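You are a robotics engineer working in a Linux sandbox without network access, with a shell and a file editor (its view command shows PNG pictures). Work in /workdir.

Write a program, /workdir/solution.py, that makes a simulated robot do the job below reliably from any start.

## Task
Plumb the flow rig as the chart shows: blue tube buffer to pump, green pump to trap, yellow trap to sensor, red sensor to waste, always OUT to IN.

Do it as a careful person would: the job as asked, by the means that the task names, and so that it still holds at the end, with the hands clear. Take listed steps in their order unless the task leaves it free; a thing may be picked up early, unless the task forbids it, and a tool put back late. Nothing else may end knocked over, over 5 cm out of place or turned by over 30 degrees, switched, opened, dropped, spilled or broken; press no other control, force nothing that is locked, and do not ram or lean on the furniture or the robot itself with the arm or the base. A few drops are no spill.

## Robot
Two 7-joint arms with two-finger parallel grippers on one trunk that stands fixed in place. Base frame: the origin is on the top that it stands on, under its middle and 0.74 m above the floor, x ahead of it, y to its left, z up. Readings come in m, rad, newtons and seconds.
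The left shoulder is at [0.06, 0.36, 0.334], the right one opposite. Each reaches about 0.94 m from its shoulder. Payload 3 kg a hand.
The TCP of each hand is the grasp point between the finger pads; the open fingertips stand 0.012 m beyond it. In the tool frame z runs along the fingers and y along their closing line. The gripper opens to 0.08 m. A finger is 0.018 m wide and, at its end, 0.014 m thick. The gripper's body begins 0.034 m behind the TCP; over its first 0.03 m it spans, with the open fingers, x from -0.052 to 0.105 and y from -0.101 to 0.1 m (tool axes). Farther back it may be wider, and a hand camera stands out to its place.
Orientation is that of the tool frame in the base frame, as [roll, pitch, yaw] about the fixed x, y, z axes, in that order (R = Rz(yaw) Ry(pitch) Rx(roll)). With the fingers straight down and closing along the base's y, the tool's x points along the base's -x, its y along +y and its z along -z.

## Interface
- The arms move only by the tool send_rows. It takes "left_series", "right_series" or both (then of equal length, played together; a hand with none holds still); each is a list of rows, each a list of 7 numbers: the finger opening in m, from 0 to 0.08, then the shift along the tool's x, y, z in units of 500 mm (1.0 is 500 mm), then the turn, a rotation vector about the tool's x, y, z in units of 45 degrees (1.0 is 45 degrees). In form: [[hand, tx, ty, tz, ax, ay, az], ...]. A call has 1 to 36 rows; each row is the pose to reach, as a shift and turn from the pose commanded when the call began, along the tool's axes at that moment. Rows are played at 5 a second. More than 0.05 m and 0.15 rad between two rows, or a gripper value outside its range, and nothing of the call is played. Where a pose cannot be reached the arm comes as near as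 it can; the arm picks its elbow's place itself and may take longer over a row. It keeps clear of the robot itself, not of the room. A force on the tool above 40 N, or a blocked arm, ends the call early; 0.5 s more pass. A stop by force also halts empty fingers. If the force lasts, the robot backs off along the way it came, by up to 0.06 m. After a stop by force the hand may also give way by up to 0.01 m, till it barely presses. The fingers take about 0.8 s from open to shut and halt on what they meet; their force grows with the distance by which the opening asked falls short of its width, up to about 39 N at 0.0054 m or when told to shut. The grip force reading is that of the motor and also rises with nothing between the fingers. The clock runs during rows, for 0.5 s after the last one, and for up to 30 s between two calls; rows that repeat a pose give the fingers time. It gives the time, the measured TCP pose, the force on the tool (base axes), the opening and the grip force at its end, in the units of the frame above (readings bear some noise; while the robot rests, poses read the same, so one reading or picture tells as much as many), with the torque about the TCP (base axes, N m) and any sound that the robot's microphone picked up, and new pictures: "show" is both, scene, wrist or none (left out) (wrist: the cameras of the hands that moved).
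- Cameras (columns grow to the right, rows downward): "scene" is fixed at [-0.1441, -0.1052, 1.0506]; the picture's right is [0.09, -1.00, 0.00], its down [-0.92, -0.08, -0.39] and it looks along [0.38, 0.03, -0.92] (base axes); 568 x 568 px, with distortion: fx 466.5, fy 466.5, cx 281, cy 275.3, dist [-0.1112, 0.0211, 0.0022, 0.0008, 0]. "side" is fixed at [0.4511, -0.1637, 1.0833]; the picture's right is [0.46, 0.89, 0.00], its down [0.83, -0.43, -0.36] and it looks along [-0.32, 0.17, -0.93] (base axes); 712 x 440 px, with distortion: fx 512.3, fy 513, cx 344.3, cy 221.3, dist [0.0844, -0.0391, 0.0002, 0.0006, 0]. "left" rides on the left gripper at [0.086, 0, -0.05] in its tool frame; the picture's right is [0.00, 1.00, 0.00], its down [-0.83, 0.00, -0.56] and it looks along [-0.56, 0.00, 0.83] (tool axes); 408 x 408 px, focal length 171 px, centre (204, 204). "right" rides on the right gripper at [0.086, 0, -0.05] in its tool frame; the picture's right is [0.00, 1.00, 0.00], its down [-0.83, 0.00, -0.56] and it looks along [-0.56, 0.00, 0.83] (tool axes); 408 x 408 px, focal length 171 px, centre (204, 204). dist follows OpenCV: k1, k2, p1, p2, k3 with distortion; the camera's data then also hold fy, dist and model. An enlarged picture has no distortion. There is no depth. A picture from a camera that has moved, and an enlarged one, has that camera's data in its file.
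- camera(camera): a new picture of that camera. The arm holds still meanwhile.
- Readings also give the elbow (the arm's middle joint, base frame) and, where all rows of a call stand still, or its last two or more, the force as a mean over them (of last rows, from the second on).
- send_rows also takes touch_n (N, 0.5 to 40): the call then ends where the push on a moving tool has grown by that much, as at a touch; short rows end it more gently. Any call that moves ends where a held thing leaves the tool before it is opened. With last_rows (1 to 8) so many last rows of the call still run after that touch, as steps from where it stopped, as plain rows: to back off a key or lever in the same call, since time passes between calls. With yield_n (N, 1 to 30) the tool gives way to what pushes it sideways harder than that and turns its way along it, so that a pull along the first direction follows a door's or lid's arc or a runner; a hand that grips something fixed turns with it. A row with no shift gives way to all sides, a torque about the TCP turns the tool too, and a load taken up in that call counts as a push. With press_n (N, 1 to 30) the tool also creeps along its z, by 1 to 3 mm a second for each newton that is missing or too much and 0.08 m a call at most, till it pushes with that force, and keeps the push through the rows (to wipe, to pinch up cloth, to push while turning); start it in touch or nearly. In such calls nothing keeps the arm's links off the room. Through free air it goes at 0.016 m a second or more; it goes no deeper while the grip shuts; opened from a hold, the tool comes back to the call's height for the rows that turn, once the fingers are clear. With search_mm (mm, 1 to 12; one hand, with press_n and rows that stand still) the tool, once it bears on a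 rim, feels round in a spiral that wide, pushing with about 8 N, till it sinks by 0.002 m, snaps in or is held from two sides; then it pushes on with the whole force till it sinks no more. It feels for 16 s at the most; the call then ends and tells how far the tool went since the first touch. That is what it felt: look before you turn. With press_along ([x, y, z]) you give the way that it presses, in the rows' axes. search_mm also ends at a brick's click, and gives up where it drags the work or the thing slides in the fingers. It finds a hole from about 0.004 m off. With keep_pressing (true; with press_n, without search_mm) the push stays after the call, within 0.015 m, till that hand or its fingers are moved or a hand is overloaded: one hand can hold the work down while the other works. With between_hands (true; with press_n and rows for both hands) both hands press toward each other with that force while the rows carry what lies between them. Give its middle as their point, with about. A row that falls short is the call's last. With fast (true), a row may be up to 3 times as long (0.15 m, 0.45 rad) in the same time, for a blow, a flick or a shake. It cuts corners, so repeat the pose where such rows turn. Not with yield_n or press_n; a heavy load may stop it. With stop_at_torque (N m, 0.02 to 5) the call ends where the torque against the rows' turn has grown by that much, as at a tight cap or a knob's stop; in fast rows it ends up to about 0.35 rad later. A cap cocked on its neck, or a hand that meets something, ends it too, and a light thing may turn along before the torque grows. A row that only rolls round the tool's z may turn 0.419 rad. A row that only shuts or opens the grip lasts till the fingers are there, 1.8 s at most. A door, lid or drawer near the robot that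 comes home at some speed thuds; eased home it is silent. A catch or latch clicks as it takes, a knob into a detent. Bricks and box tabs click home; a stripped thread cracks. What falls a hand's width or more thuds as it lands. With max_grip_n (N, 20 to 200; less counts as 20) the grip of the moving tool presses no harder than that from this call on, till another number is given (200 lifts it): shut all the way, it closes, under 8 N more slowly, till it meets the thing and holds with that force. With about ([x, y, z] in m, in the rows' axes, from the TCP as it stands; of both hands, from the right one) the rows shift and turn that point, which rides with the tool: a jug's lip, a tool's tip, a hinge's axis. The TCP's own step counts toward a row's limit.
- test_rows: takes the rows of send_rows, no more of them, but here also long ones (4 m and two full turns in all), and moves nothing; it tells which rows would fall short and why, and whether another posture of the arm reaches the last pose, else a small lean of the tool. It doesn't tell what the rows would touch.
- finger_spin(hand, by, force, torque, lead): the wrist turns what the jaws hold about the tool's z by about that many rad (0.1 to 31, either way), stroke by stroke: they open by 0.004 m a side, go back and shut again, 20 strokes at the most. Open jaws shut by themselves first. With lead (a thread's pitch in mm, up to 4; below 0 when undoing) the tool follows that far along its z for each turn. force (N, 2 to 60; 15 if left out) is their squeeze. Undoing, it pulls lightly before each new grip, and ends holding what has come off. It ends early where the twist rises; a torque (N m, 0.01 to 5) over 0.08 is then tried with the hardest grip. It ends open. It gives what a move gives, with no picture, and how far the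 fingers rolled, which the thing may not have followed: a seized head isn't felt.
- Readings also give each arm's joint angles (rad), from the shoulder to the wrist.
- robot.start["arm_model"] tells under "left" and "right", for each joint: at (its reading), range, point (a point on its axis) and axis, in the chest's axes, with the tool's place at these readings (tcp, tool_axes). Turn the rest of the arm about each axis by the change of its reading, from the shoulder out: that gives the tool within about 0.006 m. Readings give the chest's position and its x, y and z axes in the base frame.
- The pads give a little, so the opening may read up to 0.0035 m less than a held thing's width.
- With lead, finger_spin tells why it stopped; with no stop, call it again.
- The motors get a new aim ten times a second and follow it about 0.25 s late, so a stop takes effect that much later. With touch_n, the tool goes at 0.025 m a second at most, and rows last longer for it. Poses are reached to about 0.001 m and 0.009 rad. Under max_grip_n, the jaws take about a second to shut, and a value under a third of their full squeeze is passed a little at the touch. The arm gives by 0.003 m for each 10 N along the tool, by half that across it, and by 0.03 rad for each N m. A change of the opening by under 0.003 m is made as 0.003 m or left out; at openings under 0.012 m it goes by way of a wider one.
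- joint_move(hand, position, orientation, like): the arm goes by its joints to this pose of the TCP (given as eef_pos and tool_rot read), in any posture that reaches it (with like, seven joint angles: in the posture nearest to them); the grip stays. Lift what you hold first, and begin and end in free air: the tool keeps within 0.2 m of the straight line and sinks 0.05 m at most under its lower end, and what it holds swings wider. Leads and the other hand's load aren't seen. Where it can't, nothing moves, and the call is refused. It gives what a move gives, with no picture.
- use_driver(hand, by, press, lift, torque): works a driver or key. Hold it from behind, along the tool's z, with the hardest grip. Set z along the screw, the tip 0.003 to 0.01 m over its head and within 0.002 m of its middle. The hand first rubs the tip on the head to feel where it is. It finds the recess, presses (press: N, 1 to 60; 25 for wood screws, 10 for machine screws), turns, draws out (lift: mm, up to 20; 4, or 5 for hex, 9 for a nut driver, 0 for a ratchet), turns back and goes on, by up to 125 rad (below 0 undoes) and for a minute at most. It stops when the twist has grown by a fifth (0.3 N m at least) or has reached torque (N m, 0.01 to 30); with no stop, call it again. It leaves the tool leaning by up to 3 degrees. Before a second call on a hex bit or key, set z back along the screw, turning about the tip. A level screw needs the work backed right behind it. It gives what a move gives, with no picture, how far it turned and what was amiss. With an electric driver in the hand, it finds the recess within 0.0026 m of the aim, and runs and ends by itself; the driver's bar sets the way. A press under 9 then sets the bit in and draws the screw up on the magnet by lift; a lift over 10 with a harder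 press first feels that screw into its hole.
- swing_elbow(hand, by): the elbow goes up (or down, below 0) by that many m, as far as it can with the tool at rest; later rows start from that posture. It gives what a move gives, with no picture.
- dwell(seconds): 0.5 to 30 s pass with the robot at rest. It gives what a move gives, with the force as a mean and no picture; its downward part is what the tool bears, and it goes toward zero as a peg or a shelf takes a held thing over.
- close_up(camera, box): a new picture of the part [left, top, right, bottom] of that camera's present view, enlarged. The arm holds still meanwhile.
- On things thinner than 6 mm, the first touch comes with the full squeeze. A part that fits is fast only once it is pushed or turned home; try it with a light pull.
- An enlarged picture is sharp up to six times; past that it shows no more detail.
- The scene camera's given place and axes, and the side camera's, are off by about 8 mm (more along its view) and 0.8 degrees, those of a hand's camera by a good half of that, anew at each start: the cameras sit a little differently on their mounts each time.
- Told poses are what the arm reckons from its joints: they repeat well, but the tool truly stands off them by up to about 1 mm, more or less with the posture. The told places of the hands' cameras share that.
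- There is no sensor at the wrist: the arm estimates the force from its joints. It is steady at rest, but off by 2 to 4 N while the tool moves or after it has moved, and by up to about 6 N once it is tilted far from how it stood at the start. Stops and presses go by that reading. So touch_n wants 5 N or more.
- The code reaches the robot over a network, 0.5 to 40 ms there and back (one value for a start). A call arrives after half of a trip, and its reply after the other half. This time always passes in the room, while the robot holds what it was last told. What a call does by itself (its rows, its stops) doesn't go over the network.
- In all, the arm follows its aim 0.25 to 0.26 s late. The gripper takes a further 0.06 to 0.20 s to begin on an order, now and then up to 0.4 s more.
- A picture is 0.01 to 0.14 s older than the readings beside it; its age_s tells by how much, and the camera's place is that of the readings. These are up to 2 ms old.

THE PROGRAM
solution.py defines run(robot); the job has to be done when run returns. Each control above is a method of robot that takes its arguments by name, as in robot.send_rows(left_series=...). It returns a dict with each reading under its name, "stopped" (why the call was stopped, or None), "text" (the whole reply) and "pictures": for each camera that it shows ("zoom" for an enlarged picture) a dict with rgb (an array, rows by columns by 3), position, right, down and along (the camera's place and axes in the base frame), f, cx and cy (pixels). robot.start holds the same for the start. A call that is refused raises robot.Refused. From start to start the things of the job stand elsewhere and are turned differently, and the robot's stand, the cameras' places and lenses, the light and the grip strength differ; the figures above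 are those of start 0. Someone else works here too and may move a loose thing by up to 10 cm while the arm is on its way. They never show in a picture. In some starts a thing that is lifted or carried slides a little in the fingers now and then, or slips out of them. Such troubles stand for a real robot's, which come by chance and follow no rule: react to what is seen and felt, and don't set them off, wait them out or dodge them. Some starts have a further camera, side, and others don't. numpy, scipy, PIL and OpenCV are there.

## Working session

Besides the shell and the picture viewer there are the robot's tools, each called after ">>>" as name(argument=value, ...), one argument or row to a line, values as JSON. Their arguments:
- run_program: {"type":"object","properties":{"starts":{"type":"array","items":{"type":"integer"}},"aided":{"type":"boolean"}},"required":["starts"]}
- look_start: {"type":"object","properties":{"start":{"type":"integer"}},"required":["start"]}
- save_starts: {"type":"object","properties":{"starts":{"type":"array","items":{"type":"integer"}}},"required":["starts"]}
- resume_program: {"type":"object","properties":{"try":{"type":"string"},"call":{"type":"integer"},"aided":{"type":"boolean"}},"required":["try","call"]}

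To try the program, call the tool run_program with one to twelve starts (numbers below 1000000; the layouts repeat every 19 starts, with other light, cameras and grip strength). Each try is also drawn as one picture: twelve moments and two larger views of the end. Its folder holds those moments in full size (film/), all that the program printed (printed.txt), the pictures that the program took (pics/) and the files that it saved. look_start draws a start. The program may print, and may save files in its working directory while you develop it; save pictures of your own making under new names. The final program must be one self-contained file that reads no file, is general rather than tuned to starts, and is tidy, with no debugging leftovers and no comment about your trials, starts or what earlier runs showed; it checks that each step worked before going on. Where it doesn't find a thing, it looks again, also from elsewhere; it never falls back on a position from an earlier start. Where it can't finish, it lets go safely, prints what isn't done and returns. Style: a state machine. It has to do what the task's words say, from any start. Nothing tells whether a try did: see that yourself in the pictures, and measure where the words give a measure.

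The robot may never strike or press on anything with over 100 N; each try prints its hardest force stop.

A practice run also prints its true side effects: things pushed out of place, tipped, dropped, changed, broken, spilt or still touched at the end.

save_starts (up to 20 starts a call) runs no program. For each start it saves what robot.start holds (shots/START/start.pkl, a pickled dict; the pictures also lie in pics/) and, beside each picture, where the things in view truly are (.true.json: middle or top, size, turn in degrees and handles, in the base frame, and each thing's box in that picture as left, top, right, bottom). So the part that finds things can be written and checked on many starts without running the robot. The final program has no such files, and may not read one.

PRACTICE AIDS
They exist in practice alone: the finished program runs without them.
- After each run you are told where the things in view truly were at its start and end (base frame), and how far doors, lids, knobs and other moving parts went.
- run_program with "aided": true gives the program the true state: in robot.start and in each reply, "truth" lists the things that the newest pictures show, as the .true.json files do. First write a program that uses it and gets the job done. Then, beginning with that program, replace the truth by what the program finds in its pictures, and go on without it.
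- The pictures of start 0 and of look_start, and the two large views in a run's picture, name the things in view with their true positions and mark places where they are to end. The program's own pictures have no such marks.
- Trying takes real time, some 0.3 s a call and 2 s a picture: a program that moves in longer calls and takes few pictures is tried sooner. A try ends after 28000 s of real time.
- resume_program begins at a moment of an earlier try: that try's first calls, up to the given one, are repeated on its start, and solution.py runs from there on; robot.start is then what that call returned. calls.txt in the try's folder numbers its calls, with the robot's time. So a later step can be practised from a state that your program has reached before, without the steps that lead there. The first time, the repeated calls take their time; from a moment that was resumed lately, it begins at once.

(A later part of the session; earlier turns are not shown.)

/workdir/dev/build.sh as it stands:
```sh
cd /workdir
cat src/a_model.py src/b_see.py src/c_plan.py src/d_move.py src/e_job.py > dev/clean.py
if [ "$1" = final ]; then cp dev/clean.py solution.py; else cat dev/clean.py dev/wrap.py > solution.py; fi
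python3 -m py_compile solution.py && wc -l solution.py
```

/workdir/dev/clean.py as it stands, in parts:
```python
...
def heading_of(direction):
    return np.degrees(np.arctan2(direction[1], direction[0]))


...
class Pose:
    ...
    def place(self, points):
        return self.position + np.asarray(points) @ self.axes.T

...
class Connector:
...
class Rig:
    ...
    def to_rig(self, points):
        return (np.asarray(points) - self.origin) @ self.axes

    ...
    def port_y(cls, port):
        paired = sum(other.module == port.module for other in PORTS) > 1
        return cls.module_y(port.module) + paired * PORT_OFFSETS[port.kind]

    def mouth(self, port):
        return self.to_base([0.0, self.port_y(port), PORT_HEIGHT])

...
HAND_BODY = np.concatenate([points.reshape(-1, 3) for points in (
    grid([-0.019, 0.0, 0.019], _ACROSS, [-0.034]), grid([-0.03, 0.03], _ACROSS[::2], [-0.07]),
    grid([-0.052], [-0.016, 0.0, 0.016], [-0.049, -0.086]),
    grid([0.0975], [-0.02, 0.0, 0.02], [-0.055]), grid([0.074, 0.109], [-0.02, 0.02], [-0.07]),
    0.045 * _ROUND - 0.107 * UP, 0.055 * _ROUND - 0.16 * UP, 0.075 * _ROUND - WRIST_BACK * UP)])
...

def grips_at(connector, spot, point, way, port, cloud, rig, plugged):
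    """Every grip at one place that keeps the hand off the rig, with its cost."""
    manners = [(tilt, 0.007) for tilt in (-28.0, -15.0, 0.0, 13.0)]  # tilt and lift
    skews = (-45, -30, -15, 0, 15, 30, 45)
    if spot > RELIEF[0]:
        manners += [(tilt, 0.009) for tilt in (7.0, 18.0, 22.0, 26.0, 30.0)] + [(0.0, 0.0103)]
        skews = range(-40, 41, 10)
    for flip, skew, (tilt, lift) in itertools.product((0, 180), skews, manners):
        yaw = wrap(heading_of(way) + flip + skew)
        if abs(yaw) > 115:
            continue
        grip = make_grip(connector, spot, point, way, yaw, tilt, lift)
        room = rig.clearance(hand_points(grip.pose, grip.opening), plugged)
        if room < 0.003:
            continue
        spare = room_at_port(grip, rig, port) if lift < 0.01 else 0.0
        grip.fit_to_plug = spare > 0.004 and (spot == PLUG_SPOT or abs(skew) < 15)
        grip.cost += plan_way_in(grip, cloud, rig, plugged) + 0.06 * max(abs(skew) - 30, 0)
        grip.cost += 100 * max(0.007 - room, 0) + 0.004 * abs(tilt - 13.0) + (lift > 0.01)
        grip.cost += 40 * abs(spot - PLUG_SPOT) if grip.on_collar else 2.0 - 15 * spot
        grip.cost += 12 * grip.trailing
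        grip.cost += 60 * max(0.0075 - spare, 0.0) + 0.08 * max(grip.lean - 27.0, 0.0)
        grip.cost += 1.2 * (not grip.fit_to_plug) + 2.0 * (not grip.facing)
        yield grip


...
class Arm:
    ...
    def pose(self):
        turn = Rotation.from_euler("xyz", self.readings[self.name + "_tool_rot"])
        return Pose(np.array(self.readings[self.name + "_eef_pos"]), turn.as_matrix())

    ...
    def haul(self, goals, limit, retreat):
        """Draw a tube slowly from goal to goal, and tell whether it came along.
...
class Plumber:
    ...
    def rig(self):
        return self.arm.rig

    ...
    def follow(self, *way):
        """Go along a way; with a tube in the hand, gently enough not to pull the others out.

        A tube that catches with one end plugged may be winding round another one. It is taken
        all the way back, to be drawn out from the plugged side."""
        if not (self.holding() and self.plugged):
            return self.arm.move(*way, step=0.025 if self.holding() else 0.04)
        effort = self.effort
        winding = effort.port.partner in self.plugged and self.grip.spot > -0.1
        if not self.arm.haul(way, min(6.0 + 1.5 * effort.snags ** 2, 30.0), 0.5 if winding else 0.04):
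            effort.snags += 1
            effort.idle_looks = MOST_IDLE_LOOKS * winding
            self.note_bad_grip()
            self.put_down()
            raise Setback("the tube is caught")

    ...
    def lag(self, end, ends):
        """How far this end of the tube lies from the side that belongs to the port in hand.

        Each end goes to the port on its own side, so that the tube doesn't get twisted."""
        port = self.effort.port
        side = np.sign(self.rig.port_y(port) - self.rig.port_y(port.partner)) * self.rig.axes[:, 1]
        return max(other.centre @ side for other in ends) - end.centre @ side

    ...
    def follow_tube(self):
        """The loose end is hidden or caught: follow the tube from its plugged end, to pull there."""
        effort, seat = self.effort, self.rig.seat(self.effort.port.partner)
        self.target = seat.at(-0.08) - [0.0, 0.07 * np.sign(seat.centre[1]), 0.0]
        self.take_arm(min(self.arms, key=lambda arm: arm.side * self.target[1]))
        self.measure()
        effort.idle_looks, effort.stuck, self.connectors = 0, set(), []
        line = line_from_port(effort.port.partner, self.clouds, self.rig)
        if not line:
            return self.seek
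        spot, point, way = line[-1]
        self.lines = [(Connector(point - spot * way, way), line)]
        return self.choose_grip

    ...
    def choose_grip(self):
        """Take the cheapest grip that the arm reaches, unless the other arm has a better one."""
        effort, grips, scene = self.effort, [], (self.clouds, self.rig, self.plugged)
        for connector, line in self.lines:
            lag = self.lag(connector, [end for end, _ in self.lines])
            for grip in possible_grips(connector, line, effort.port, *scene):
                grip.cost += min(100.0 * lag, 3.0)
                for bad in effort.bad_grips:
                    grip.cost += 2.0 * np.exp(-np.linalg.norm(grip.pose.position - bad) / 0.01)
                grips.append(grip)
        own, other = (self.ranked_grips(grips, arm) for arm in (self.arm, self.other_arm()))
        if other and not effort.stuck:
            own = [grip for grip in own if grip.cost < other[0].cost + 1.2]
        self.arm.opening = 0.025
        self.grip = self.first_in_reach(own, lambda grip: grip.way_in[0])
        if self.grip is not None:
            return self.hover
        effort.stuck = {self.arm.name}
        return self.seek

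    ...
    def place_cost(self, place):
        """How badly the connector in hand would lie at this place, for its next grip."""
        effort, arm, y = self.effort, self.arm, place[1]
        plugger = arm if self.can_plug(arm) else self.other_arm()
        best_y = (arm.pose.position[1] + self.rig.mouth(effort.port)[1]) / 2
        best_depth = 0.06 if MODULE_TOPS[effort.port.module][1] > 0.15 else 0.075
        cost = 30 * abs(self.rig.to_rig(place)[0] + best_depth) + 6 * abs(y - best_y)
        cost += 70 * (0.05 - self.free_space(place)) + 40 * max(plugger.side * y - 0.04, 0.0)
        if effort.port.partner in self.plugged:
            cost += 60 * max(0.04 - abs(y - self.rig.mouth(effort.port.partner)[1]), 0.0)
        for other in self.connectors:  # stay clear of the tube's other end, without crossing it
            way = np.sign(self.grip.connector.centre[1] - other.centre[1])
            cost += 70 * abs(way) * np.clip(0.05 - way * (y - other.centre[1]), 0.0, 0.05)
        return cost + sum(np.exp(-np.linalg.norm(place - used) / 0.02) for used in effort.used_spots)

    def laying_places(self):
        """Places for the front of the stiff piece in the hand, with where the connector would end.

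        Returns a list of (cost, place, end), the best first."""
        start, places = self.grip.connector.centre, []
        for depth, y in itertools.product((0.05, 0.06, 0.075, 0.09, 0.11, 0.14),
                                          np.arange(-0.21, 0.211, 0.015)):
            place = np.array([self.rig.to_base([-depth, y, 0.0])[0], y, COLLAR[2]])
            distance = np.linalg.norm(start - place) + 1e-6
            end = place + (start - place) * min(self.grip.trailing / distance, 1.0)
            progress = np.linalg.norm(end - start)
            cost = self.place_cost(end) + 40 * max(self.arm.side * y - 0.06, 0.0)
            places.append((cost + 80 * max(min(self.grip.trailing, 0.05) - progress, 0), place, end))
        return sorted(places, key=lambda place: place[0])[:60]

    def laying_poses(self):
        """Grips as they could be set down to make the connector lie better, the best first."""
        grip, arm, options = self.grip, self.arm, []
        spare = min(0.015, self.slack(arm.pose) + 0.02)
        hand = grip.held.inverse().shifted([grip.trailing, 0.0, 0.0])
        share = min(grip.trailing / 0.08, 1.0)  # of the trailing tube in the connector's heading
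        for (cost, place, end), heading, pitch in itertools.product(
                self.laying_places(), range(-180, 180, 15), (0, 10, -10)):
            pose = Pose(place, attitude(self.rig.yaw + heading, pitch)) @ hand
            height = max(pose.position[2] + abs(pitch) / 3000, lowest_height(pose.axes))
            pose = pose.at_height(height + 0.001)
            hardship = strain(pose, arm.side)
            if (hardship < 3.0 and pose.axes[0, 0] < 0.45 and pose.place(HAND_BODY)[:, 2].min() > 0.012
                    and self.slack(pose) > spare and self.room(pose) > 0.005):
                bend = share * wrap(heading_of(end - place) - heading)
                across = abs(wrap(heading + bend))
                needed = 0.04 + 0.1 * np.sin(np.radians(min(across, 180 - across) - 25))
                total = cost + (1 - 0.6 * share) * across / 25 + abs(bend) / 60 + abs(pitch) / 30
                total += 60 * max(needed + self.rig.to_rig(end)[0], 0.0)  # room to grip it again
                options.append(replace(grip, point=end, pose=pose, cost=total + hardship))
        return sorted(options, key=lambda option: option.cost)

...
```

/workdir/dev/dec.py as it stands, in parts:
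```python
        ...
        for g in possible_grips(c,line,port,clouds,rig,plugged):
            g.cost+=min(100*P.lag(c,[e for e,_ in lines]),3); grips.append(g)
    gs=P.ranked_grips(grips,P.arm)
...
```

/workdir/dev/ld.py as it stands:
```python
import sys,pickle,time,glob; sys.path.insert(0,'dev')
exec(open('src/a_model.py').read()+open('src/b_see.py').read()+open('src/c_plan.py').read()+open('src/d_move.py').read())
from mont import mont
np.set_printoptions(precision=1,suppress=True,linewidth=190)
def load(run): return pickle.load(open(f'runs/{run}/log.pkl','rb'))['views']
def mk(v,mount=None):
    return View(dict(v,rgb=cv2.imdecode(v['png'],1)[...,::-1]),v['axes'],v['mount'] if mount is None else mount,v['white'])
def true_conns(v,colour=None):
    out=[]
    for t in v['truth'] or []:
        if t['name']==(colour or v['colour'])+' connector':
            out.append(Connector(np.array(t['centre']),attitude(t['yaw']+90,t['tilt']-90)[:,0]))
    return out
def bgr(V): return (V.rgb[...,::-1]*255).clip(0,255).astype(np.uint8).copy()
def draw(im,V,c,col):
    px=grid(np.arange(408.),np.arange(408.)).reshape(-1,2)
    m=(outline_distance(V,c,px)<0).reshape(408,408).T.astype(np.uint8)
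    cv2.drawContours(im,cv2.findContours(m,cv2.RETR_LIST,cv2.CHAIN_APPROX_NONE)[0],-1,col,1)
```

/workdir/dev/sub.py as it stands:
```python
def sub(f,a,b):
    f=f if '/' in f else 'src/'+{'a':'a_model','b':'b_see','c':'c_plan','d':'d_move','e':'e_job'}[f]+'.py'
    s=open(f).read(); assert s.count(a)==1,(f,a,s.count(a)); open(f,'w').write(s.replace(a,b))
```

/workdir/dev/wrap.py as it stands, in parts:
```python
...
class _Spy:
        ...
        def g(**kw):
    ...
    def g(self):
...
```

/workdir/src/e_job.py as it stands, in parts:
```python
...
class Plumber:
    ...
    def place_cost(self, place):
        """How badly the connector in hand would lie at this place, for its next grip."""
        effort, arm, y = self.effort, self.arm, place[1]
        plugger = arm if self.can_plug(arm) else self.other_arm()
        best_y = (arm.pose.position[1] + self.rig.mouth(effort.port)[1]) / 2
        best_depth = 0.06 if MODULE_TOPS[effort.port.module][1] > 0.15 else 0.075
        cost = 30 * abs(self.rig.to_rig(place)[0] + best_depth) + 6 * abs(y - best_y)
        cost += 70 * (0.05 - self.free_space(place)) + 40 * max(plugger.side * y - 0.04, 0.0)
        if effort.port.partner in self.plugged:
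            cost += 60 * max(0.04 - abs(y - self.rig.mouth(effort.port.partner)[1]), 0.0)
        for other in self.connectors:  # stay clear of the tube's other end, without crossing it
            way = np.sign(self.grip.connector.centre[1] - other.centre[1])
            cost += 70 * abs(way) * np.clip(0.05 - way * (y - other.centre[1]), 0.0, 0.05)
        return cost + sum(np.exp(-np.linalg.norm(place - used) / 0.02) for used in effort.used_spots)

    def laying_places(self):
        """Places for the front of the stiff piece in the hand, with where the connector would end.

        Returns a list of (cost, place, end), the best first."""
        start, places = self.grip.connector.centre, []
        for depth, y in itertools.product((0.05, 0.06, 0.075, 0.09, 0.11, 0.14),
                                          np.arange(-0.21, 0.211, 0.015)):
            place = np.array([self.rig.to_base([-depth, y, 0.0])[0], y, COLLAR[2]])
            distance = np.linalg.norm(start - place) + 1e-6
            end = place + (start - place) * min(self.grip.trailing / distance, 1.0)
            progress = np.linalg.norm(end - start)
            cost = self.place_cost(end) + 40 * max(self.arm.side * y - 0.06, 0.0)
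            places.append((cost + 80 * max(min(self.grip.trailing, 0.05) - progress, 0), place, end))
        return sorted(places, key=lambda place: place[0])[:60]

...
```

View /workdir/v/a.png

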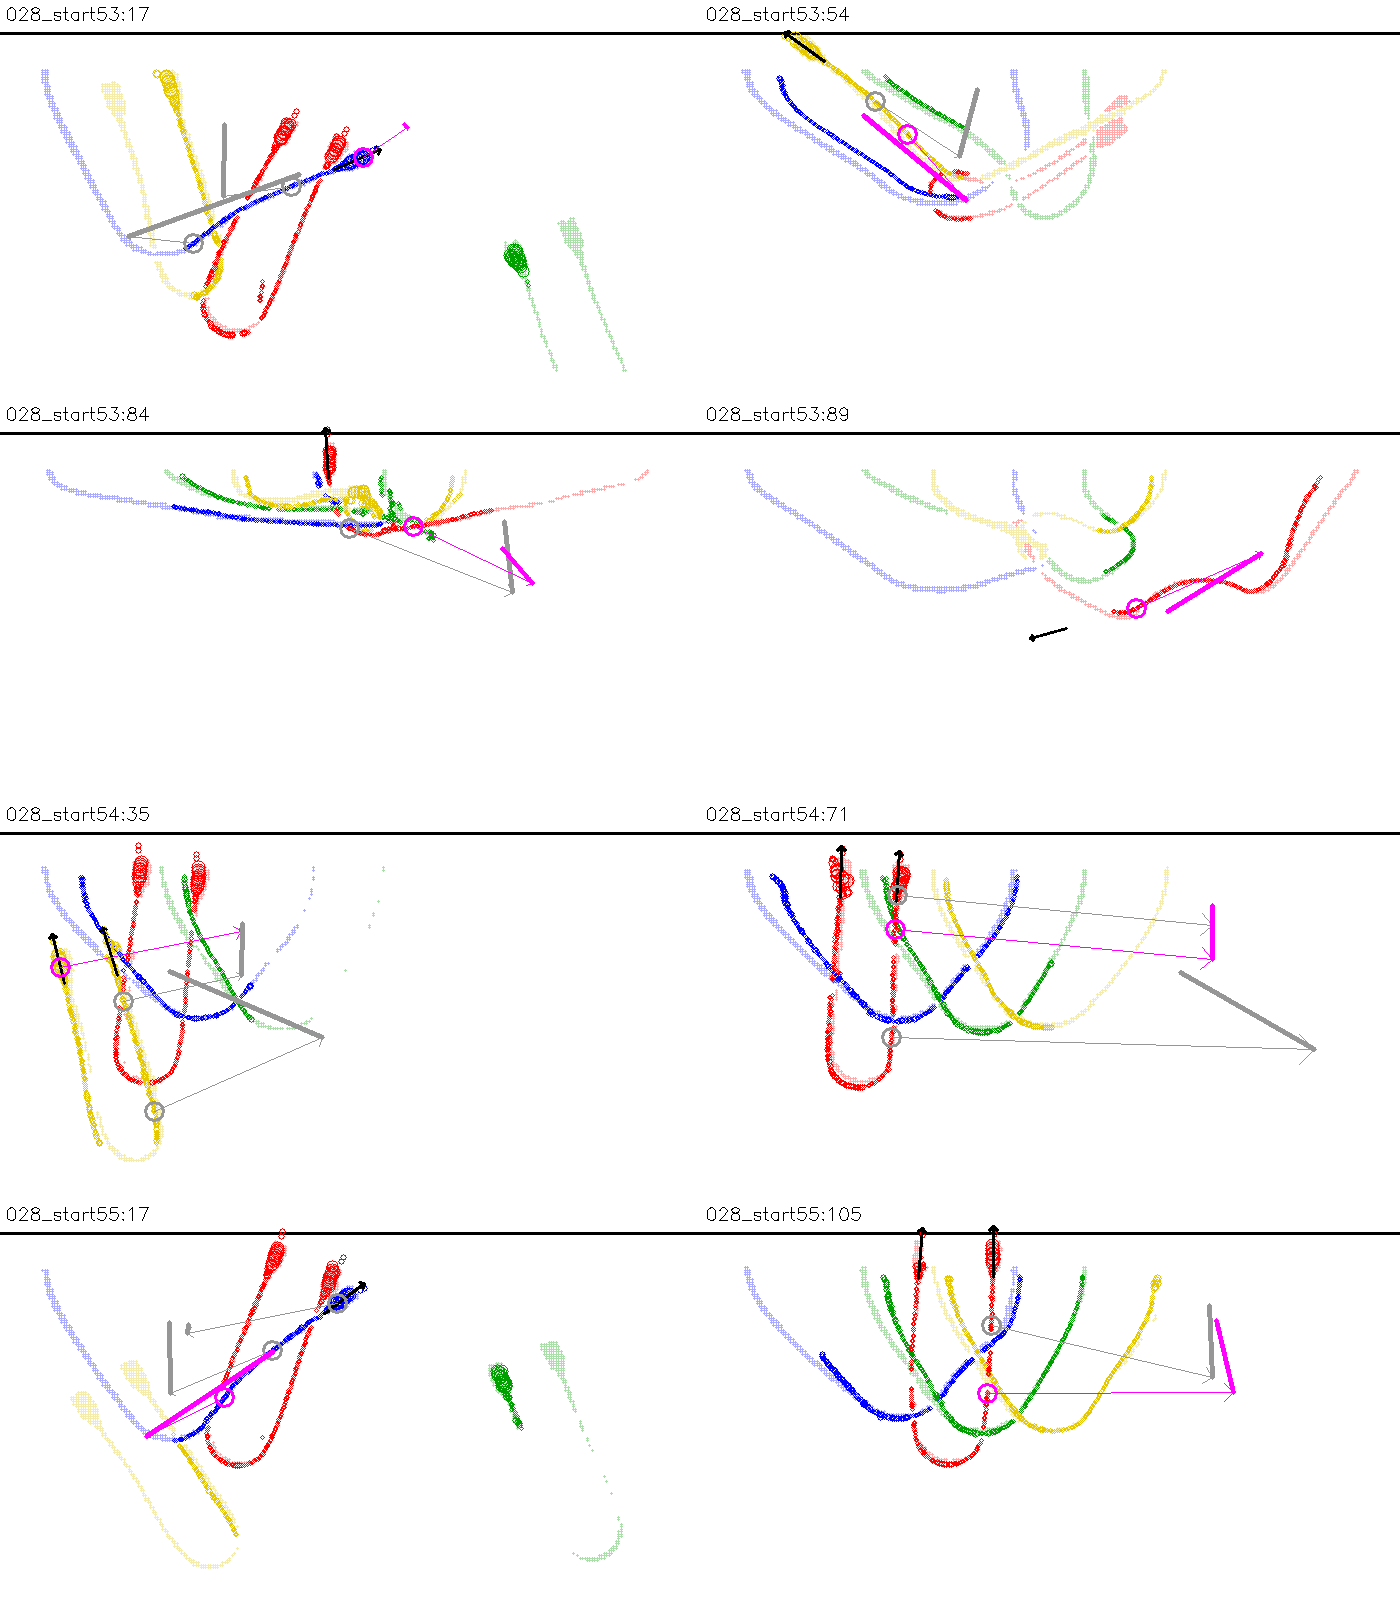

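```bash
cd /workdir && python3 - <<'EOF'
exec(open('dev/sub.py').read())
sub('c','def grips_at(','''def winding_risk(point, port, clouds, rig, plugged):
    """The tube that would be lost to detours if it were lifted here, inside other tubes' loops.

    It passes under such a loop, so it gets wound round it when it is carried out over it."""
    own, risk = [rig.port_y(end) for end in (port, port.partner)], 0.0
    for other in plugged:
        low, high = sorted(rig.port_y(end) for end in (other, other.partner))
        apart = max(low - max(own), min(own) - high)
        if other.kind == "IN" and other.partner in plugged and apart > 0.0:
            cloud = clouds[other.colour]
            abreast = cloud[np.abs(cloud[:, 1] - point[1]) < 0.01, 0]
            if abreast.min() < point[0] if len(abreast) else low < rig.to_rig(point)[1] < high:
                risk += apart
    return risk


def grips_at(''')
sub('c',"+ 2.0 * (not grip.facing)","+ (1.5 if grip.trailing else 3.5) * (not grip.facing)")
sub('c',"        grip.cost += 1.2 * (not grip.fit_to_plug) + (1.5","        grip.cost += 1.2 * (not grip.fit_to_plug)\n        grip.cost += (1.5")
sub('e','''                grip.cost += min(100.0 * lag, 3.0)
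''','''                risk = winding_risk(grip.point, effort.port, *scene)
                grip.cost += min(100.0 * lag, 3.0) + 20.0 * risk / (1 + len(effort.used_spots) // 2)
''')
sub('e',"Connector(point - spot * way, way), line","Connector(point - spot * way * [1, 1, 0], way), line")
sub('e','''        start, places = self.grip.connector.centre, []
''','''        start, partner, places = self.grip.connector.centre, self.effort.port.partner, []
''')
sub('e','''            distance = np.linalg.norm(start - place) + 1e-6
            end = place + (start - place) * min(self.grip.trailing / distance, 1.0)
            progress = np.linalg.norm(end - start)
            cost = self.place_cost(end) + 40 * max(self.arm.side * y - 0.06, 0.0)
            places.append((cost + 80 * max(min(self.grip.trailing, 0.05) - progress, 0), place, end))
''','''            if partner in self.plugged and np.linalg.norm(place - self.rig.mouth(partner)) > 0.21:
                continue
            distance = np.linalg.norm(start - place) + 1e-6
            end = place + (start - place) * min(self.grip.trailing / distance, 1.0)
            cost = self.place_cost(end) + 40 * max(self.arm.side * y - 0.06, 0.0)
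            cost += 80 * max(min(self.grip.trailing, 0.05) - np.linalg.norm(end - start), 0.0)
            places.append((cost, place, end))
''')
sub('e','''        if not self.arm.haul(way, min(6.0 + 1.5 * effort.snags ** 2, 30.0), 0.5 if winding else 0.04):''','''        limit = min(6.0 + 1.5 * effort.snags ** 2, 30.0)
        if not self.arm.haul(way, limit, 0.5 if winding else 0.04):''')
sub('e','"""The loose end is hidden or caught: follow the tube from its plugged end, to pull there."""','"""The loose end is hidden or caught: follow the tube from its plugged end instead."""')
sub('e','''        return cost + sum(np.exp(-np.linalg.norm(place - used) / 0.02) for used in effort.used_spots)''','''        for used in effort.used_spots:
            cost += np.exp(-np.linalg.norm(place - used) / 0.02)
        return cost''')
sub('e','''            if (hardship < 3.0 and pose.axes[0, 0] < 0.45 and pose.place(HAND_BODY)[:, 2].min() > 0.012
''','''            if (hardship < 3.0 and abs(heading_of(-pose.axes[:, 0])) < 120
                    and pose.place(HAND_BODY)[:, 2].min() > 0.012
''')
s=open('dev/dec.py').read()
s=s.replace("g.cost+=min(100*P.lag(c,[e for e,_ in lines]),3);","g.cost+=min(100*P.lag(c,[e for e,_ in lines]),3)+20*winding_risk(g.point,port,clouds,rig,plugged);")
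open('dev/dec.py','w').write(s)
EOF
sh dev/build.sh && awk 'length>100' dev/clean.py; python3 dev/dec.py 028_start53:17 028_start53:84 028_start54:71 028_start55:105 024_start30:70 024_start32:66 024_start36:71 024_start37:75 2>&1 | sed 's/array//g' | cut -c1-220
```

```text
1748 solution.py
028_start53:17 blue tube in PUMP IN right [(([ 0.175, -0.007,  0.007]), -66)] 988 0.6
     -0.007 [ 0.173 -0.     0.017] yaw -56 tilt 7 cost 6.76 plug -> [(([0.197, 0.105, 0.016]), 0, ([0.205, 0.105, 0.006]), 1.6)] 0.5
     -0.061 [0.153 0.049 0.017] yaw -82 tilt -28 cost 6.3  -> [(([0.145, 0.105, 0.017]), 0, ([0.205, 0.104, 0.007]), 1.6)] 0.5
     -0.156 [0.106 0.131 0.016] yaw -54 tilt -28 cost 10.1  -> [(([0.111, 0.185, 0.029]), -60, ([0.163, 0.042, 0.007]), 6.3)] 0.3
028_start53:84 red tube in SENSOR OUT left [(([0.264, 0.019, 0.007]), 3)] 66 0.2
     -0.067 [0.202 0.001 0.015] yaw 15 tilt 13 cost 10.02  -> [(([ 0.148, -0.135,  0.033]), 0, ([ 0.207, -0.129,  0.007]), 1.1)] 0.4
     -0.155 [ 0.203 -0.053  0.06 ] yaw 84 tilt -15 cost 12.0  -> [(([ 0.155, -0.152,  0.015]), -105, ([ 0.185, -0.127,  0.007]), 6.3)] 0.3
028_start54:71 red tube in WASTE IN left [(([0.244, 0.126, 0.006]), -3), (([0.248, 0.174, 0.006]), -1)] 618 1.0
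     -0.016 [0.228 0.127 0.015] yaw -3 tilt 22 cost 14.04  -> [(([ 0.204, -0.135,  0.017]), 0, ([ 0.22 , -0.135,  0.006]), 0.6)] 0.4
     -0.07 [0.175 0.13  0.015] yaw -2 tilt -15 cost 9.05  -> [(([ 0.162, -0.135,  0.019]), -15, ([ 0.221, -0.14 ,  0.006]), 0.9)] 0.6
     -0.135 [0.11  0.132 0.016] yaw -6 tilt -28 cost 6.74  -> [(([ 0.1  , -0.22 ,  0.034]), 45, ([ 0.164, -0.109,  0.006]), 5.2)] 0.6
028_start55:105 red tube in WASTE IN left [(([0.264, 0.108, 0.006]), -5), (([0.265, 0.047, 0.006]), -1)] 680 1.0
     -0.062 [0.203 0.049 0.015] yaw -3 tilt 13 cost 14.28  -> [(([ 0.16 , -0.135,  0.02 ]), 0, ([ 0.221, -0.133,  0.006]), 0.4)] 0.5
     -0.166 [0.1   0.061 0.016] yaw -19 tilt -28 cost 7.96  -> [(([ 0.098, -0.117,  0.021]), 45, ([ 0.216, -0.   ,  0.006]), 4.3)] 0.6
024_start30:70 red tube in SENSOR OUT left [(([0.269, 0.014, 0.009]), -43)] 138 0.3
     -0.08 [0.203 0.039 0.029] yaw 40 tilt 13 cost 11.44  -> [(([ 0.134, -0.135,  0.028]), -15, ([ 0.199, -0.132,  0.007]), 1.5)] 0.4
     -0.123 [0.186 0.015 0.055] yaw 53 tilt 13 cost 12.89  -> [(([ 0.12 , -0.151,  0.028]), -30, ([ 0.198, -0.124,  0.007]), 3.1)] 0.4
024_start32:66 red tube in WASTE IN left [(([0.263, 0.09 , 0.006]), 10), (([0.264, 0.029, 0.006]), 7)] 354 0.7
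     -0.078 [0.187 0.019 0.015] yaw 38 tilt 13 cost 9.52  -> [(([ 0.162, -0.149,  0.02 ]), -15, ([ 0.224, -0.148,  0.006]), 0.9)] 0.5
     -0.101 [0.164 0.016 0.013] yaw 10 tilt 0 cost 10.13  -> [(([ 0.153, -0.15 ,  0.018]), -30, ([ 0.216, -0.14 ,  0.006]), 1.9)] 0.5
024_start36:71 red tube in WASTE IN left [(([0.261, 0.062, 0.006]), -21), (([0.245, 0.02 , 0.006]), -20)] 400 0.7
     -0.007 [0.238 0.022 0.016] yaw 0 tilt 26 cost 13.63 plug -> [(([ 0.212, -0.135,  0.017]), 0, ([ 0.219, -0.135,  0.006]), 0.2)] 0.4
     -0.083 [0.167 0.048 0.015] yaw -47 tilt 13 cost 11.01  -> [(([ 0.167, -0.135,  0.02 ]), -30, ([ 0.222, -0.142,  0.006]), 1.1)] 0.5
     -0.096 [0.155 0.051 0.015] yaw -46 tilt 13 cost 11.36  -> [(([ 0.167, -0.15 ,  0.02 ]), -30, ([ 0.224, -0.144,  0.006]), 1.9)] 0.5
024_start37:75 red tube in WASTE IN left [(([0.249, 0.079, 0.006]), 31), (([0.222, 0.12 , 0.006]), 30)] 614 0.9
     -0.007 [0.216 0.117 0.016] yaw 10 tilt 26 cost 11.52 plug -> [(([ 0.214, -0.15 ,  0.017]), 0, ([ 0.221, -0.15 ,  0.006]), 4.1)] 0.5
     -0.055 [0.174 0.093 0.015] yaw 30 tilt 13 cost 10.76  -> [(([ 0.165, -0.15 ,  0.019]), 0, ([ 0.221, -0.15 ,  0.006]), 4.0)] 0.5
     -0.115 [0.123 0.061 0.015] yaw 32 tilt -15 cost 9.48  -> [(([ 0.163, -0.153,  0.02 ]), -45, ([ 0.209, -0.14 ,  0.006]), 7.3)] 0.6
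```

View /workdir/v/a.png

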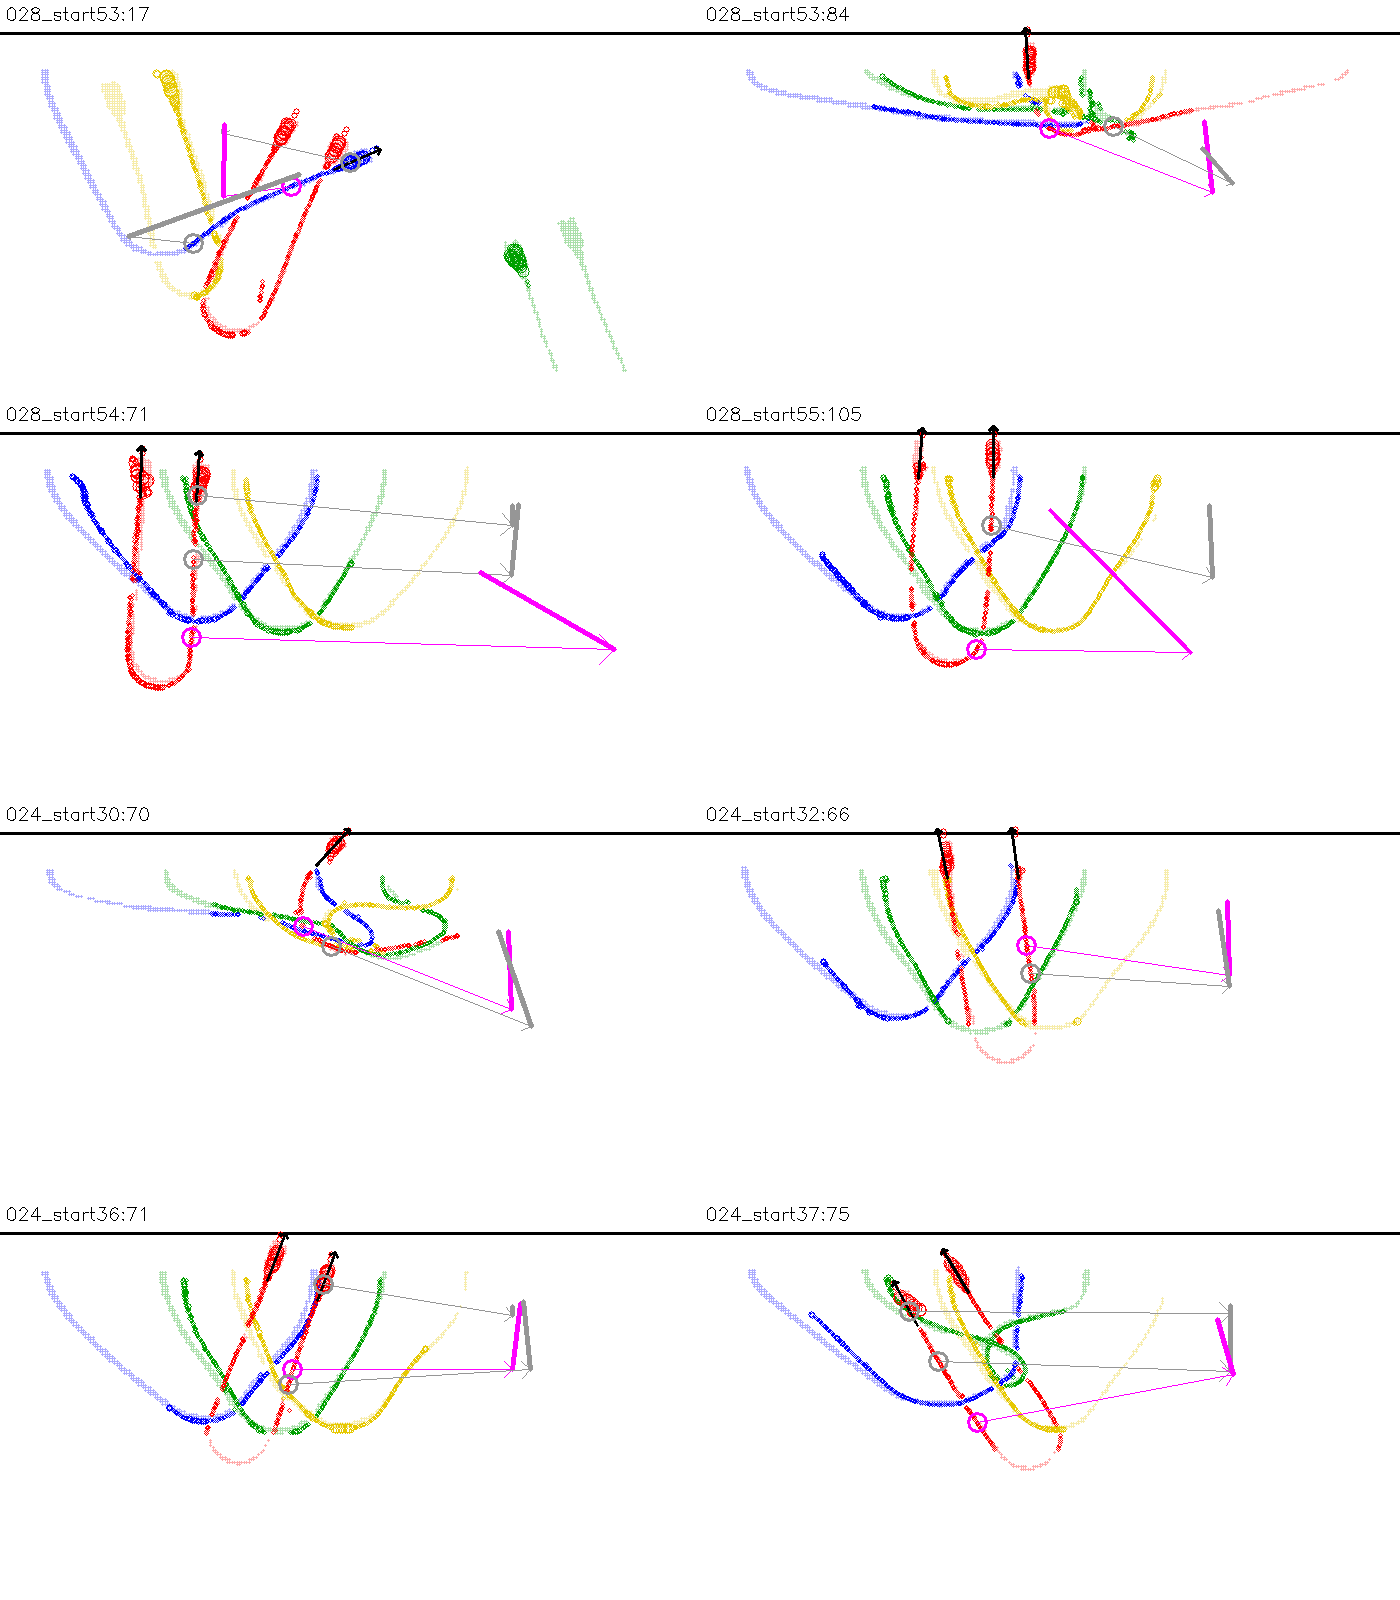

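```bash
cd /workdir && python3 - <<'EOF'
exec(open('dev/sub.py').read())
sub('e','''        for other in self.connectors:  # stay clear of the tube's other end, without crossing it
''','''        staying = self.connectors if self.grip.trailing < 0.04 else []
        for other in staying:  # stay clear of the tube's other end, without crossing it
''')
sub('e',"key=lambda place: place[0])[:60]","key=lambda place: place[0])[:90]")
EOF
sh dev/build.sh
```

```text
1749 solution.py
```

>>> run_program(
  starts=[38,39,40,42,43,44],
  aided=true,
)

```text
start 38: the program ran to its end; ended at 912 s after 1025 calls; force stops 0; side effects: rig blue tube is still touched; picture: runs/029_start38/film.png
truly, at the start (base frame, m): yellow tube middle [0.148, 0.188, 0.003]; yellow connector middle [0.249, 0.223, 0.007], turned -84.0 degrees; yellow connector middle [0.254, 0.173, 0.007], turned -84.0 degrees; red tube middle [0.149, 0.017, 0.003]; red connector middle [0.247, 0.064, 0.007], turned -75.0 degrees; red connector middle [0.253, 0.018, 0.007], turned -75.0 degrees; blue tube middle [0.14, -0.062, 0.003]; blue connector middle [0.248, -0.047, 0.007], turned -92.0 degrees; blue connector middle [0.239, -0.093, 0.007], turned -94.0 degrees; green tube middle [0.035, -0.101, 0.004]; green connector middle [0.134, -0.059, 0.007], turned -80.0 degrees; green connector middle [0.141, -0.112, 0.007], turned -82.0 degrees; plumbing chart middle [0.519, 0.045, 0.133], turned -86.0 degrees
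truly, at the end (base frame, m): yellow tube middle [0.174, -0.001, 0.036]; yellow connector middle [0.268, 0.086, 0.046], turned -90.0 degrees; yellow connector middle [0.268, -0.086, 0.046], turned -91.0 degrees; red tube middle [0.143, -0.056, 0.003]; red connector middle [0.207, 0.027, 0.007], turned -51.0 degrees; red connector middle [0.233, -0.001, 0.007], turned -45.0 degrees; blue tube middle [0.171, 0.112, 0.06]; blue connector middle [0.268, 0.224, 0.047], turned -88.0 degrees; blue connector middle [0.197, 0.027, 0.029], turned -102.0 degrees; green tube middle [0.18, 0.059, 0.046]; green connector middle [0.268, 0.138, 0.046], turned -90.0 degrees; green connector middle [0.268, -0.025, 0.047], turned -93.0 degrees; plumbing chart middle [0.519, 0.045, 0.133], turned -86.0 degrees
press: stopped in row 1 (right hand): the arm was blocked (arm near the robot's body); the commanded pose is now the measured one
lay_out: the tube is caught
seek: the hand doesn't come up
seek: the hand doesn't come up
seek: the hand doesn't come up
seek: the hand doesn't come up
seek: the hand doesn't come up
seek: the hand doesn't come up
seek: the hand doesn't come up
seek: the hand doesn't come up
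seek: the hand doesn't come up
seek: the hand doesn't come up
seek: the hand doesn't come up
seek: the hand doesn't come up
seek: the hand doesn't come up
seek: the hand doesn't come up
seek: the hand doesn't come up
seek: the hand doesn't come up
seek: the hand doesn't come up
seek: the hand doesn't come up
seek: the hand doesn't come up
seek: the hand doesn't come up
seek: the hand doesn't come up
seek: the hand doesn't come up
seek: the hand doesn't come up
seek: the hand doesn't come up
seek: the hand doesn't come up
seek: the hand doesn't come up
seek: the hand doesn't come up
seek: the hand doesn't come up
finish: the hand doesn't come up
finish: the hand doesn't come up
finish: the hand doesn't come up
finish: the hand doesn't come up
finish: the hand doesn't come up
Not done: blue tube in PUMP IN; red tube in SENSOR OUT; red tube in WASTE IN
0:svtP!LsvtP 1:svtLsvtPsvtsvtsvtsfsvtL!svtLs!s!s!s!s!s!s!s!s!s!s!s!s!s!s!s!s!s!s!s!s!s!s!s!s!s!s!s!!!!! 2:svtLvtP 3:svtLvtP 4:svtLvtLsvtsvtLsvtP 5:svtLsvtP 6: 7:svtLsI

start 39: the program ran to its end; ended at 1059 s after 898 calls; force stops 0; side effects: none; picture: runs/029_start39/film.png
truly, at the start (base frame, m): yellow tube middle [0.069, 0.117, 0.004]; yellow connector middle [0.142, 0.193, 0.007], turned -60.0 degrees; yellow connector middle [0.17, 0.155, 0.007], turned -57.0 degrees; red tube middle [0.132, 0.077, 0.003]; red connector middle [0.232, 0.041, 0.007], turned -123.0 degrees; red connector middle [0.204, -0.001, 0.007], turned -123.0 degrees; blue tube middle [0.156, -0.051, 0.003]; blue connector middle [0.26, -0.076, 0.007], turned -117.0 degrees; blue connector middle [0.237, -0.121, 0.007], turned -117.0 degrees; green tube middle [0.113, -0.227, 0.003]; green connector middle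 [0.216, -0.199, 0.007], turned -88.0 degrees; green connector middle [0.217, -0.249, 0.007], turned -88.0 degrees; plumbing chart middle [0.517, -0.031, 0.133], turned -88.0 degrees
truly, at the end (base frame, m): yellow tube middle [0.176, -0.003, 0.026]; yellow connector middle [0.269, 0.086, 0.047], turned -91.0 degrees; yellow connector middle [0.269, -0.086, 0.047], turned -89.0 degrees; red tube middle [0.192, -0.208, 0.039]; red connector middle [0.269, -0.224, 0.047], turned -90.0 degrees; red connector middle [0.269, -0.138, 0.047], turned -90.0 degrees; blue tube middle [0.196, 0.1, 0.041]; blue connector middle [0.269, 0.224, 0.047], turned -90.0 degrees; blue connector middle [0.268, 0.027, 0.047], turned -94.0 degrees; green tube middle [0.247, 0.031, 0.058]; green connector middle [0.268, 0.137, 0.048], turned -86.0 degrees; green connector middle [0.269, -0.026, 0.047], turned -89.0 degrees
carry: the tube is caught
lay_out: the tube is caught
lay_out: the tube is caught
All four tubes are plugged in.
0:svtLsvtPsvtL!sfsvtP 1:svtLsvtP 2:svtP 3:svtLsvtP 4:svtsvtLsvtPRI 5:svt!svtPIRI 6:svtLvsvtLsvtLsvtP 7:svtLsvtLsvtL!svtLsvtLsvtP

start 40: the program ran to its end; ended at 1401 s after 1157 calls; force stops 0; side effects: none; picture: runs/029_start40/film.png
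truly, at the start (base frame, m): yellow tube middle [0.024, 0.2, 0.003]; yellow connector middle [0.131, 0.192, 0.007], turned -108.0 degrees; yellow connector middle [0.115, 0.145, 0.007], turned -108.0 degrees; red tube middle [0.125, 0.006, 0.005]; red connector middle [0.214, 0.067, 0.007], turned -71.0 degrees; red connector middle [0.231, 0.014, 0.007], turned -70.0 degrees; blue tube middle [0.137, 0.01, 0.004]; blue connector middle [0.238, -0.027, 0.006], turned -124.0 degrees; blue connector middle [0.209, -0.068, 0.006], turned -123.0 degrees; green tube middle [0.059, -0.181, 0.003]; green connector middle [0.162, -0.155, 0.007], turned -90.0 degrees; green connector middle [0.163, -0.205, 0.007], turned -90.0 degrees; plumbing chart middle [0.522, -0.006, 0.133], turned -88.0 degrees
truly, at the end (base frame, m): yellow tube middle [0.177, 0.009, 0.029]; yellow connector middle [0.269, -0.086, 0.047], turned 89.0 degrees; yellow connector middle [0.266, 0.086, 0.047], turned 89.0 degrees; red tube middle [0.114, -0.092, 0.009]; red connector middle [0.132, 0.055, 0.007], turned -28.0 degrees; red connector middle [0.177, -0.115, 0.008], turned -159.0 degrees; blue tube middle [0.205, 0.129, 0.028]; blue connector middle [0.266, 0.223, 0.046], turned -88.0 degrees; blue connector middle [0.23, 0.071, 0.007], turned -100.0 degrees; green tube middle [0.175, 0.048, 0.026]; green connector middle [0.268, 0.137, 0.047], turned -88.0 degrees; green connector middle [0.269, -0.026, 0.047], turned -91.0 degrees; plumbing chart middle [0.522, -0.006, 0.133], turned -88.0 degrees
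lay_out: the tube is caught
DEV LIMIT
0:svtP 1:svtPsvtPPPLvsvtLsvtsvtsvsftLsvtLsvtLvsvtLsvtsvtL!sfsvtLsvtLs 2:svtP 3:svtLsvtP 4:svtLsvtLvtLsvtP 5:svtLsvtLsvtLsvtP 6: 7:svtLsIsvsvtLsvsvsvtsvtLvtLsvtLsvtLsvtL

start 42: the program ran to its end; ended at 726 s after 620 calls; force stops 0; side effects: none; picture: runs/029_start42/film.png
truly, at the start (base frame, m): yellow tube middle [0.156, 0.175, 0.003]; yellow connector middle [0.259, 0.204, 0.007], turned -88.0 degrees; yellow connector middle [0.261, 0.154, 0.007], turned -88.0 degrees; red tube middle [0.122, -0.02, 0.003]; red connector middle [0.193, 0.059, 0.007], turned -55.0 degrees; red connector middle [0.221, 0.018, 0.007], turned -55.0 degrees; blue tube middle [0.071, -0.113, 0.003]; blue connector middle [0.17, -0.073, 0.007], turned -81.0 degrees; blue connector middle [0.177, -0.122, 0.007], turned -81.0 degrees; green tube middle [0.066, -0.188, 0.003]; green connector middle [0.17, -0.166, 0.007], turned -92.0 degrees; green connector middle [0.169, -0.216, 0.007], turned -92.0 degrees; plumbing chart middle [0.52, 0.038, 0.133], turned -90.0 degrees
truly, at the end (base frame, m): yellow tube middle [0.193, -0.02, 0.03]; yellow connector middle [0.269, 0.086, 0.047], turned -89.0 degrees; yellow connector middle [0.269, -0.086, 0.047], turned -90.0 degrees; red tube middle [0.169, -0.181, 0.026]; red connector middle [0.269, -0.138, 0.047], turned -90.0 degrees; red connector middle [0.269, -0.224, 0.047], turned -90.0 degrees; blue tube middle [0.18, 0.126, 0.025]; blue connector middle [0.269, 0.224, 0.047], turned -89.0 degrees; blue connector middle [0.269, 0.026, 0.047], turned -90.0 degrees; green tube middle [0.176, 0.049, 0.025]; green connector middle [0.268, 0.137, 0.047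], turned -87.0 degrees; green connector middle [0.269, -0.026, 0.047], turned -90.0 degrees
All four tubes are plugged in.
0:svtP 1:svtLsvtPR 2:svtP 3:svtLsvtP 4:svtsvsvtsftLsvtP 5:svtLsvtPRI 6:svtLsvtPI 7:svtLsvtP

start 43: the program ran to its end; ended at 622 s after 485 calls; force stops 0; side effects: none; picture: runs/029_start43/film.png
truly, at the start (base frame, m): yellow tube middle [0.088, 0.118, 0.004]; yellow connector middle [0.179, 0.173, 0.007], turned -73.0 degrees; yellow connector middle [0.195, 0.126, 0.007], turned -73.0 degrees; red tube middle [0.162, 0.117, 0.003]; red connector middle [0.242, 0.188, 0.007], turned -62.0 degrees; red connector middle [0.265, 0.143, 0.007], turned -62.0 degrees; blue tube middle [0.111, -0.078, 0.003]; blue connector middle [0.216, -0.059, 0.007], turned -94.0 degrees; blue connector middle [0.213, -0.109, 0.007], turned -94.0 degrees; green tube middle [0.058, -0.185, 0.003]; green connector middle [0.145, -0.123, 0.007], turned -68.0 degrees; green connector middle [0.164, -0.169, 0.007], turned -68.0 degrees; plumbing chart middle [0.532, -0.051, 0.133], turned -91.0 degrees
truly, at the end (base frame, m): yellow tube middle [0.176, -0.001, 0.028]; yellow connector middle [0.269, 0.086, 0.047], turned -90.0 degrees; yellow connector middle [0.269, -0.086, 0.047], turned -90.0 degrees; red tube middle [0.169, -0.187, 0.025]; red connector middle [0.269, -0.138, 0.047], turned -91.0 degrees; red connector middle [0.269, -0.224, 0.047], turned -90.0 degrees; blue tube middle [0.18, 0.124, 0.025]; blue connector middle [0.269, 0.224, 0.047], turned -89.0 degrees; blue connector middle [0.269, 0.026, 0.047], turned -90.0 degrees; green tube middle [0.185, 0.026, 0.028]; green connector middle [0.268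, 0.137, 0.047], turned -86.0 degrees; green connector middle [0.269, -0.026, 0.046], turned -89.0 degrees
lay_out: the tube is caught
All four tubes are plugged in.
0:svtP 1:svtP 2:svtPRI 3:svtLsvtP 4:svtLvtP 5:svtP 6:svtLvtPI 7:svtLsvtL!svtLsvtP

start 44: the program ran to its end; ended at 1401 s after 1299 calls; force stops 0; side effects: rig yellow tube is still touched; picture: runs/029_start44/film.png
truly, at the start (base frame, m): yellow tube middle [0.084, 0.117, 0.004]; yellow connector middle [0.157, 0.195, 0.007], turned -57.0 degrees; yellow connector middle [0.185, 0.154, 0.007], turned -59.0 degrees; red tube middle [0.101, 0.074, 0.004]; red connector middle [0.216, 0.074, 0.007], turned -99.0 degrees; red connector middle [0.187, 0.024, 0.007], turned -99.0 degrees; blue tube middle [0.076, -0.106, 0.003]; blue connector middle [0.179, -0.079, 0.007], turned -89.0 degrees; blue connector middle [0.18, -0.129, 0.007], turned -89.0 degrees; green tube middle [0.146, -0.151, 0.003]; green connector middle [0.255, -0.138, 0.007], turned -124.0 degrees; green connector middle [0.228, -0.179, 0.007], turned -124.0 degrees; plumbing chart middle [0.519, 0.09, 0.133], turned -94.0 degrees
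truly, at the end (base frame, m): yellow tube middle [0.169, 0.016, 0.025]; yellow connector middle [0.213, 0.064, 0.007], turned 121.0 degrees; yellow connector middle [0.266, -0.085, 0.047], turned -93.0 degrees; red tube middle [0.21, -0.086, 0.017]; red connector middle [0.267, -0.223, 0.047], turned 87.0 degrees; red connector middle [0.197, -0.046, 0.009], turned 84.0 degrees; blue tube middle [0.21, 0.086, 0.03]; blue connector middle [0.267, 0.222, 0.047], turned -84.0 degrees; blue connector middle [0.269, 0.026, 0.047], turned -90.0 degrees; green tube middle [0.207, 0.028, 0.024]; green connector middle [0.268, 0.137, 0.047], turned -88.0 degrees; green connector middle [0.268, -0.026, 0.047], turned -91.0 degrees; plumbing chart middle [0.519, 0.09, 0.133], turned -94.0 degrees
lay_out: stopped in row 6 (right hand): the arm was blocked (arm near the robot's body); the commanded pose is now the measured one
lay_out: the tube is caught
DEV LIMIT
0:svtP 1:svsvtPsvtLsvtP 2:svtLsvtLsvtLsvtP 3:svtL!svtP 4:svtLsvtLsvtLsvtLsvtLsvsvsvsfsvsvsvsfsvsvsvssvtLsIsvtLsvtL 5:svtP 6:svtsvtLsvtsvtLsvtsvtLsvtsvtL!sftLsvtsvtsvtsftsvtsvtsvts 7:svtLsvtP
```

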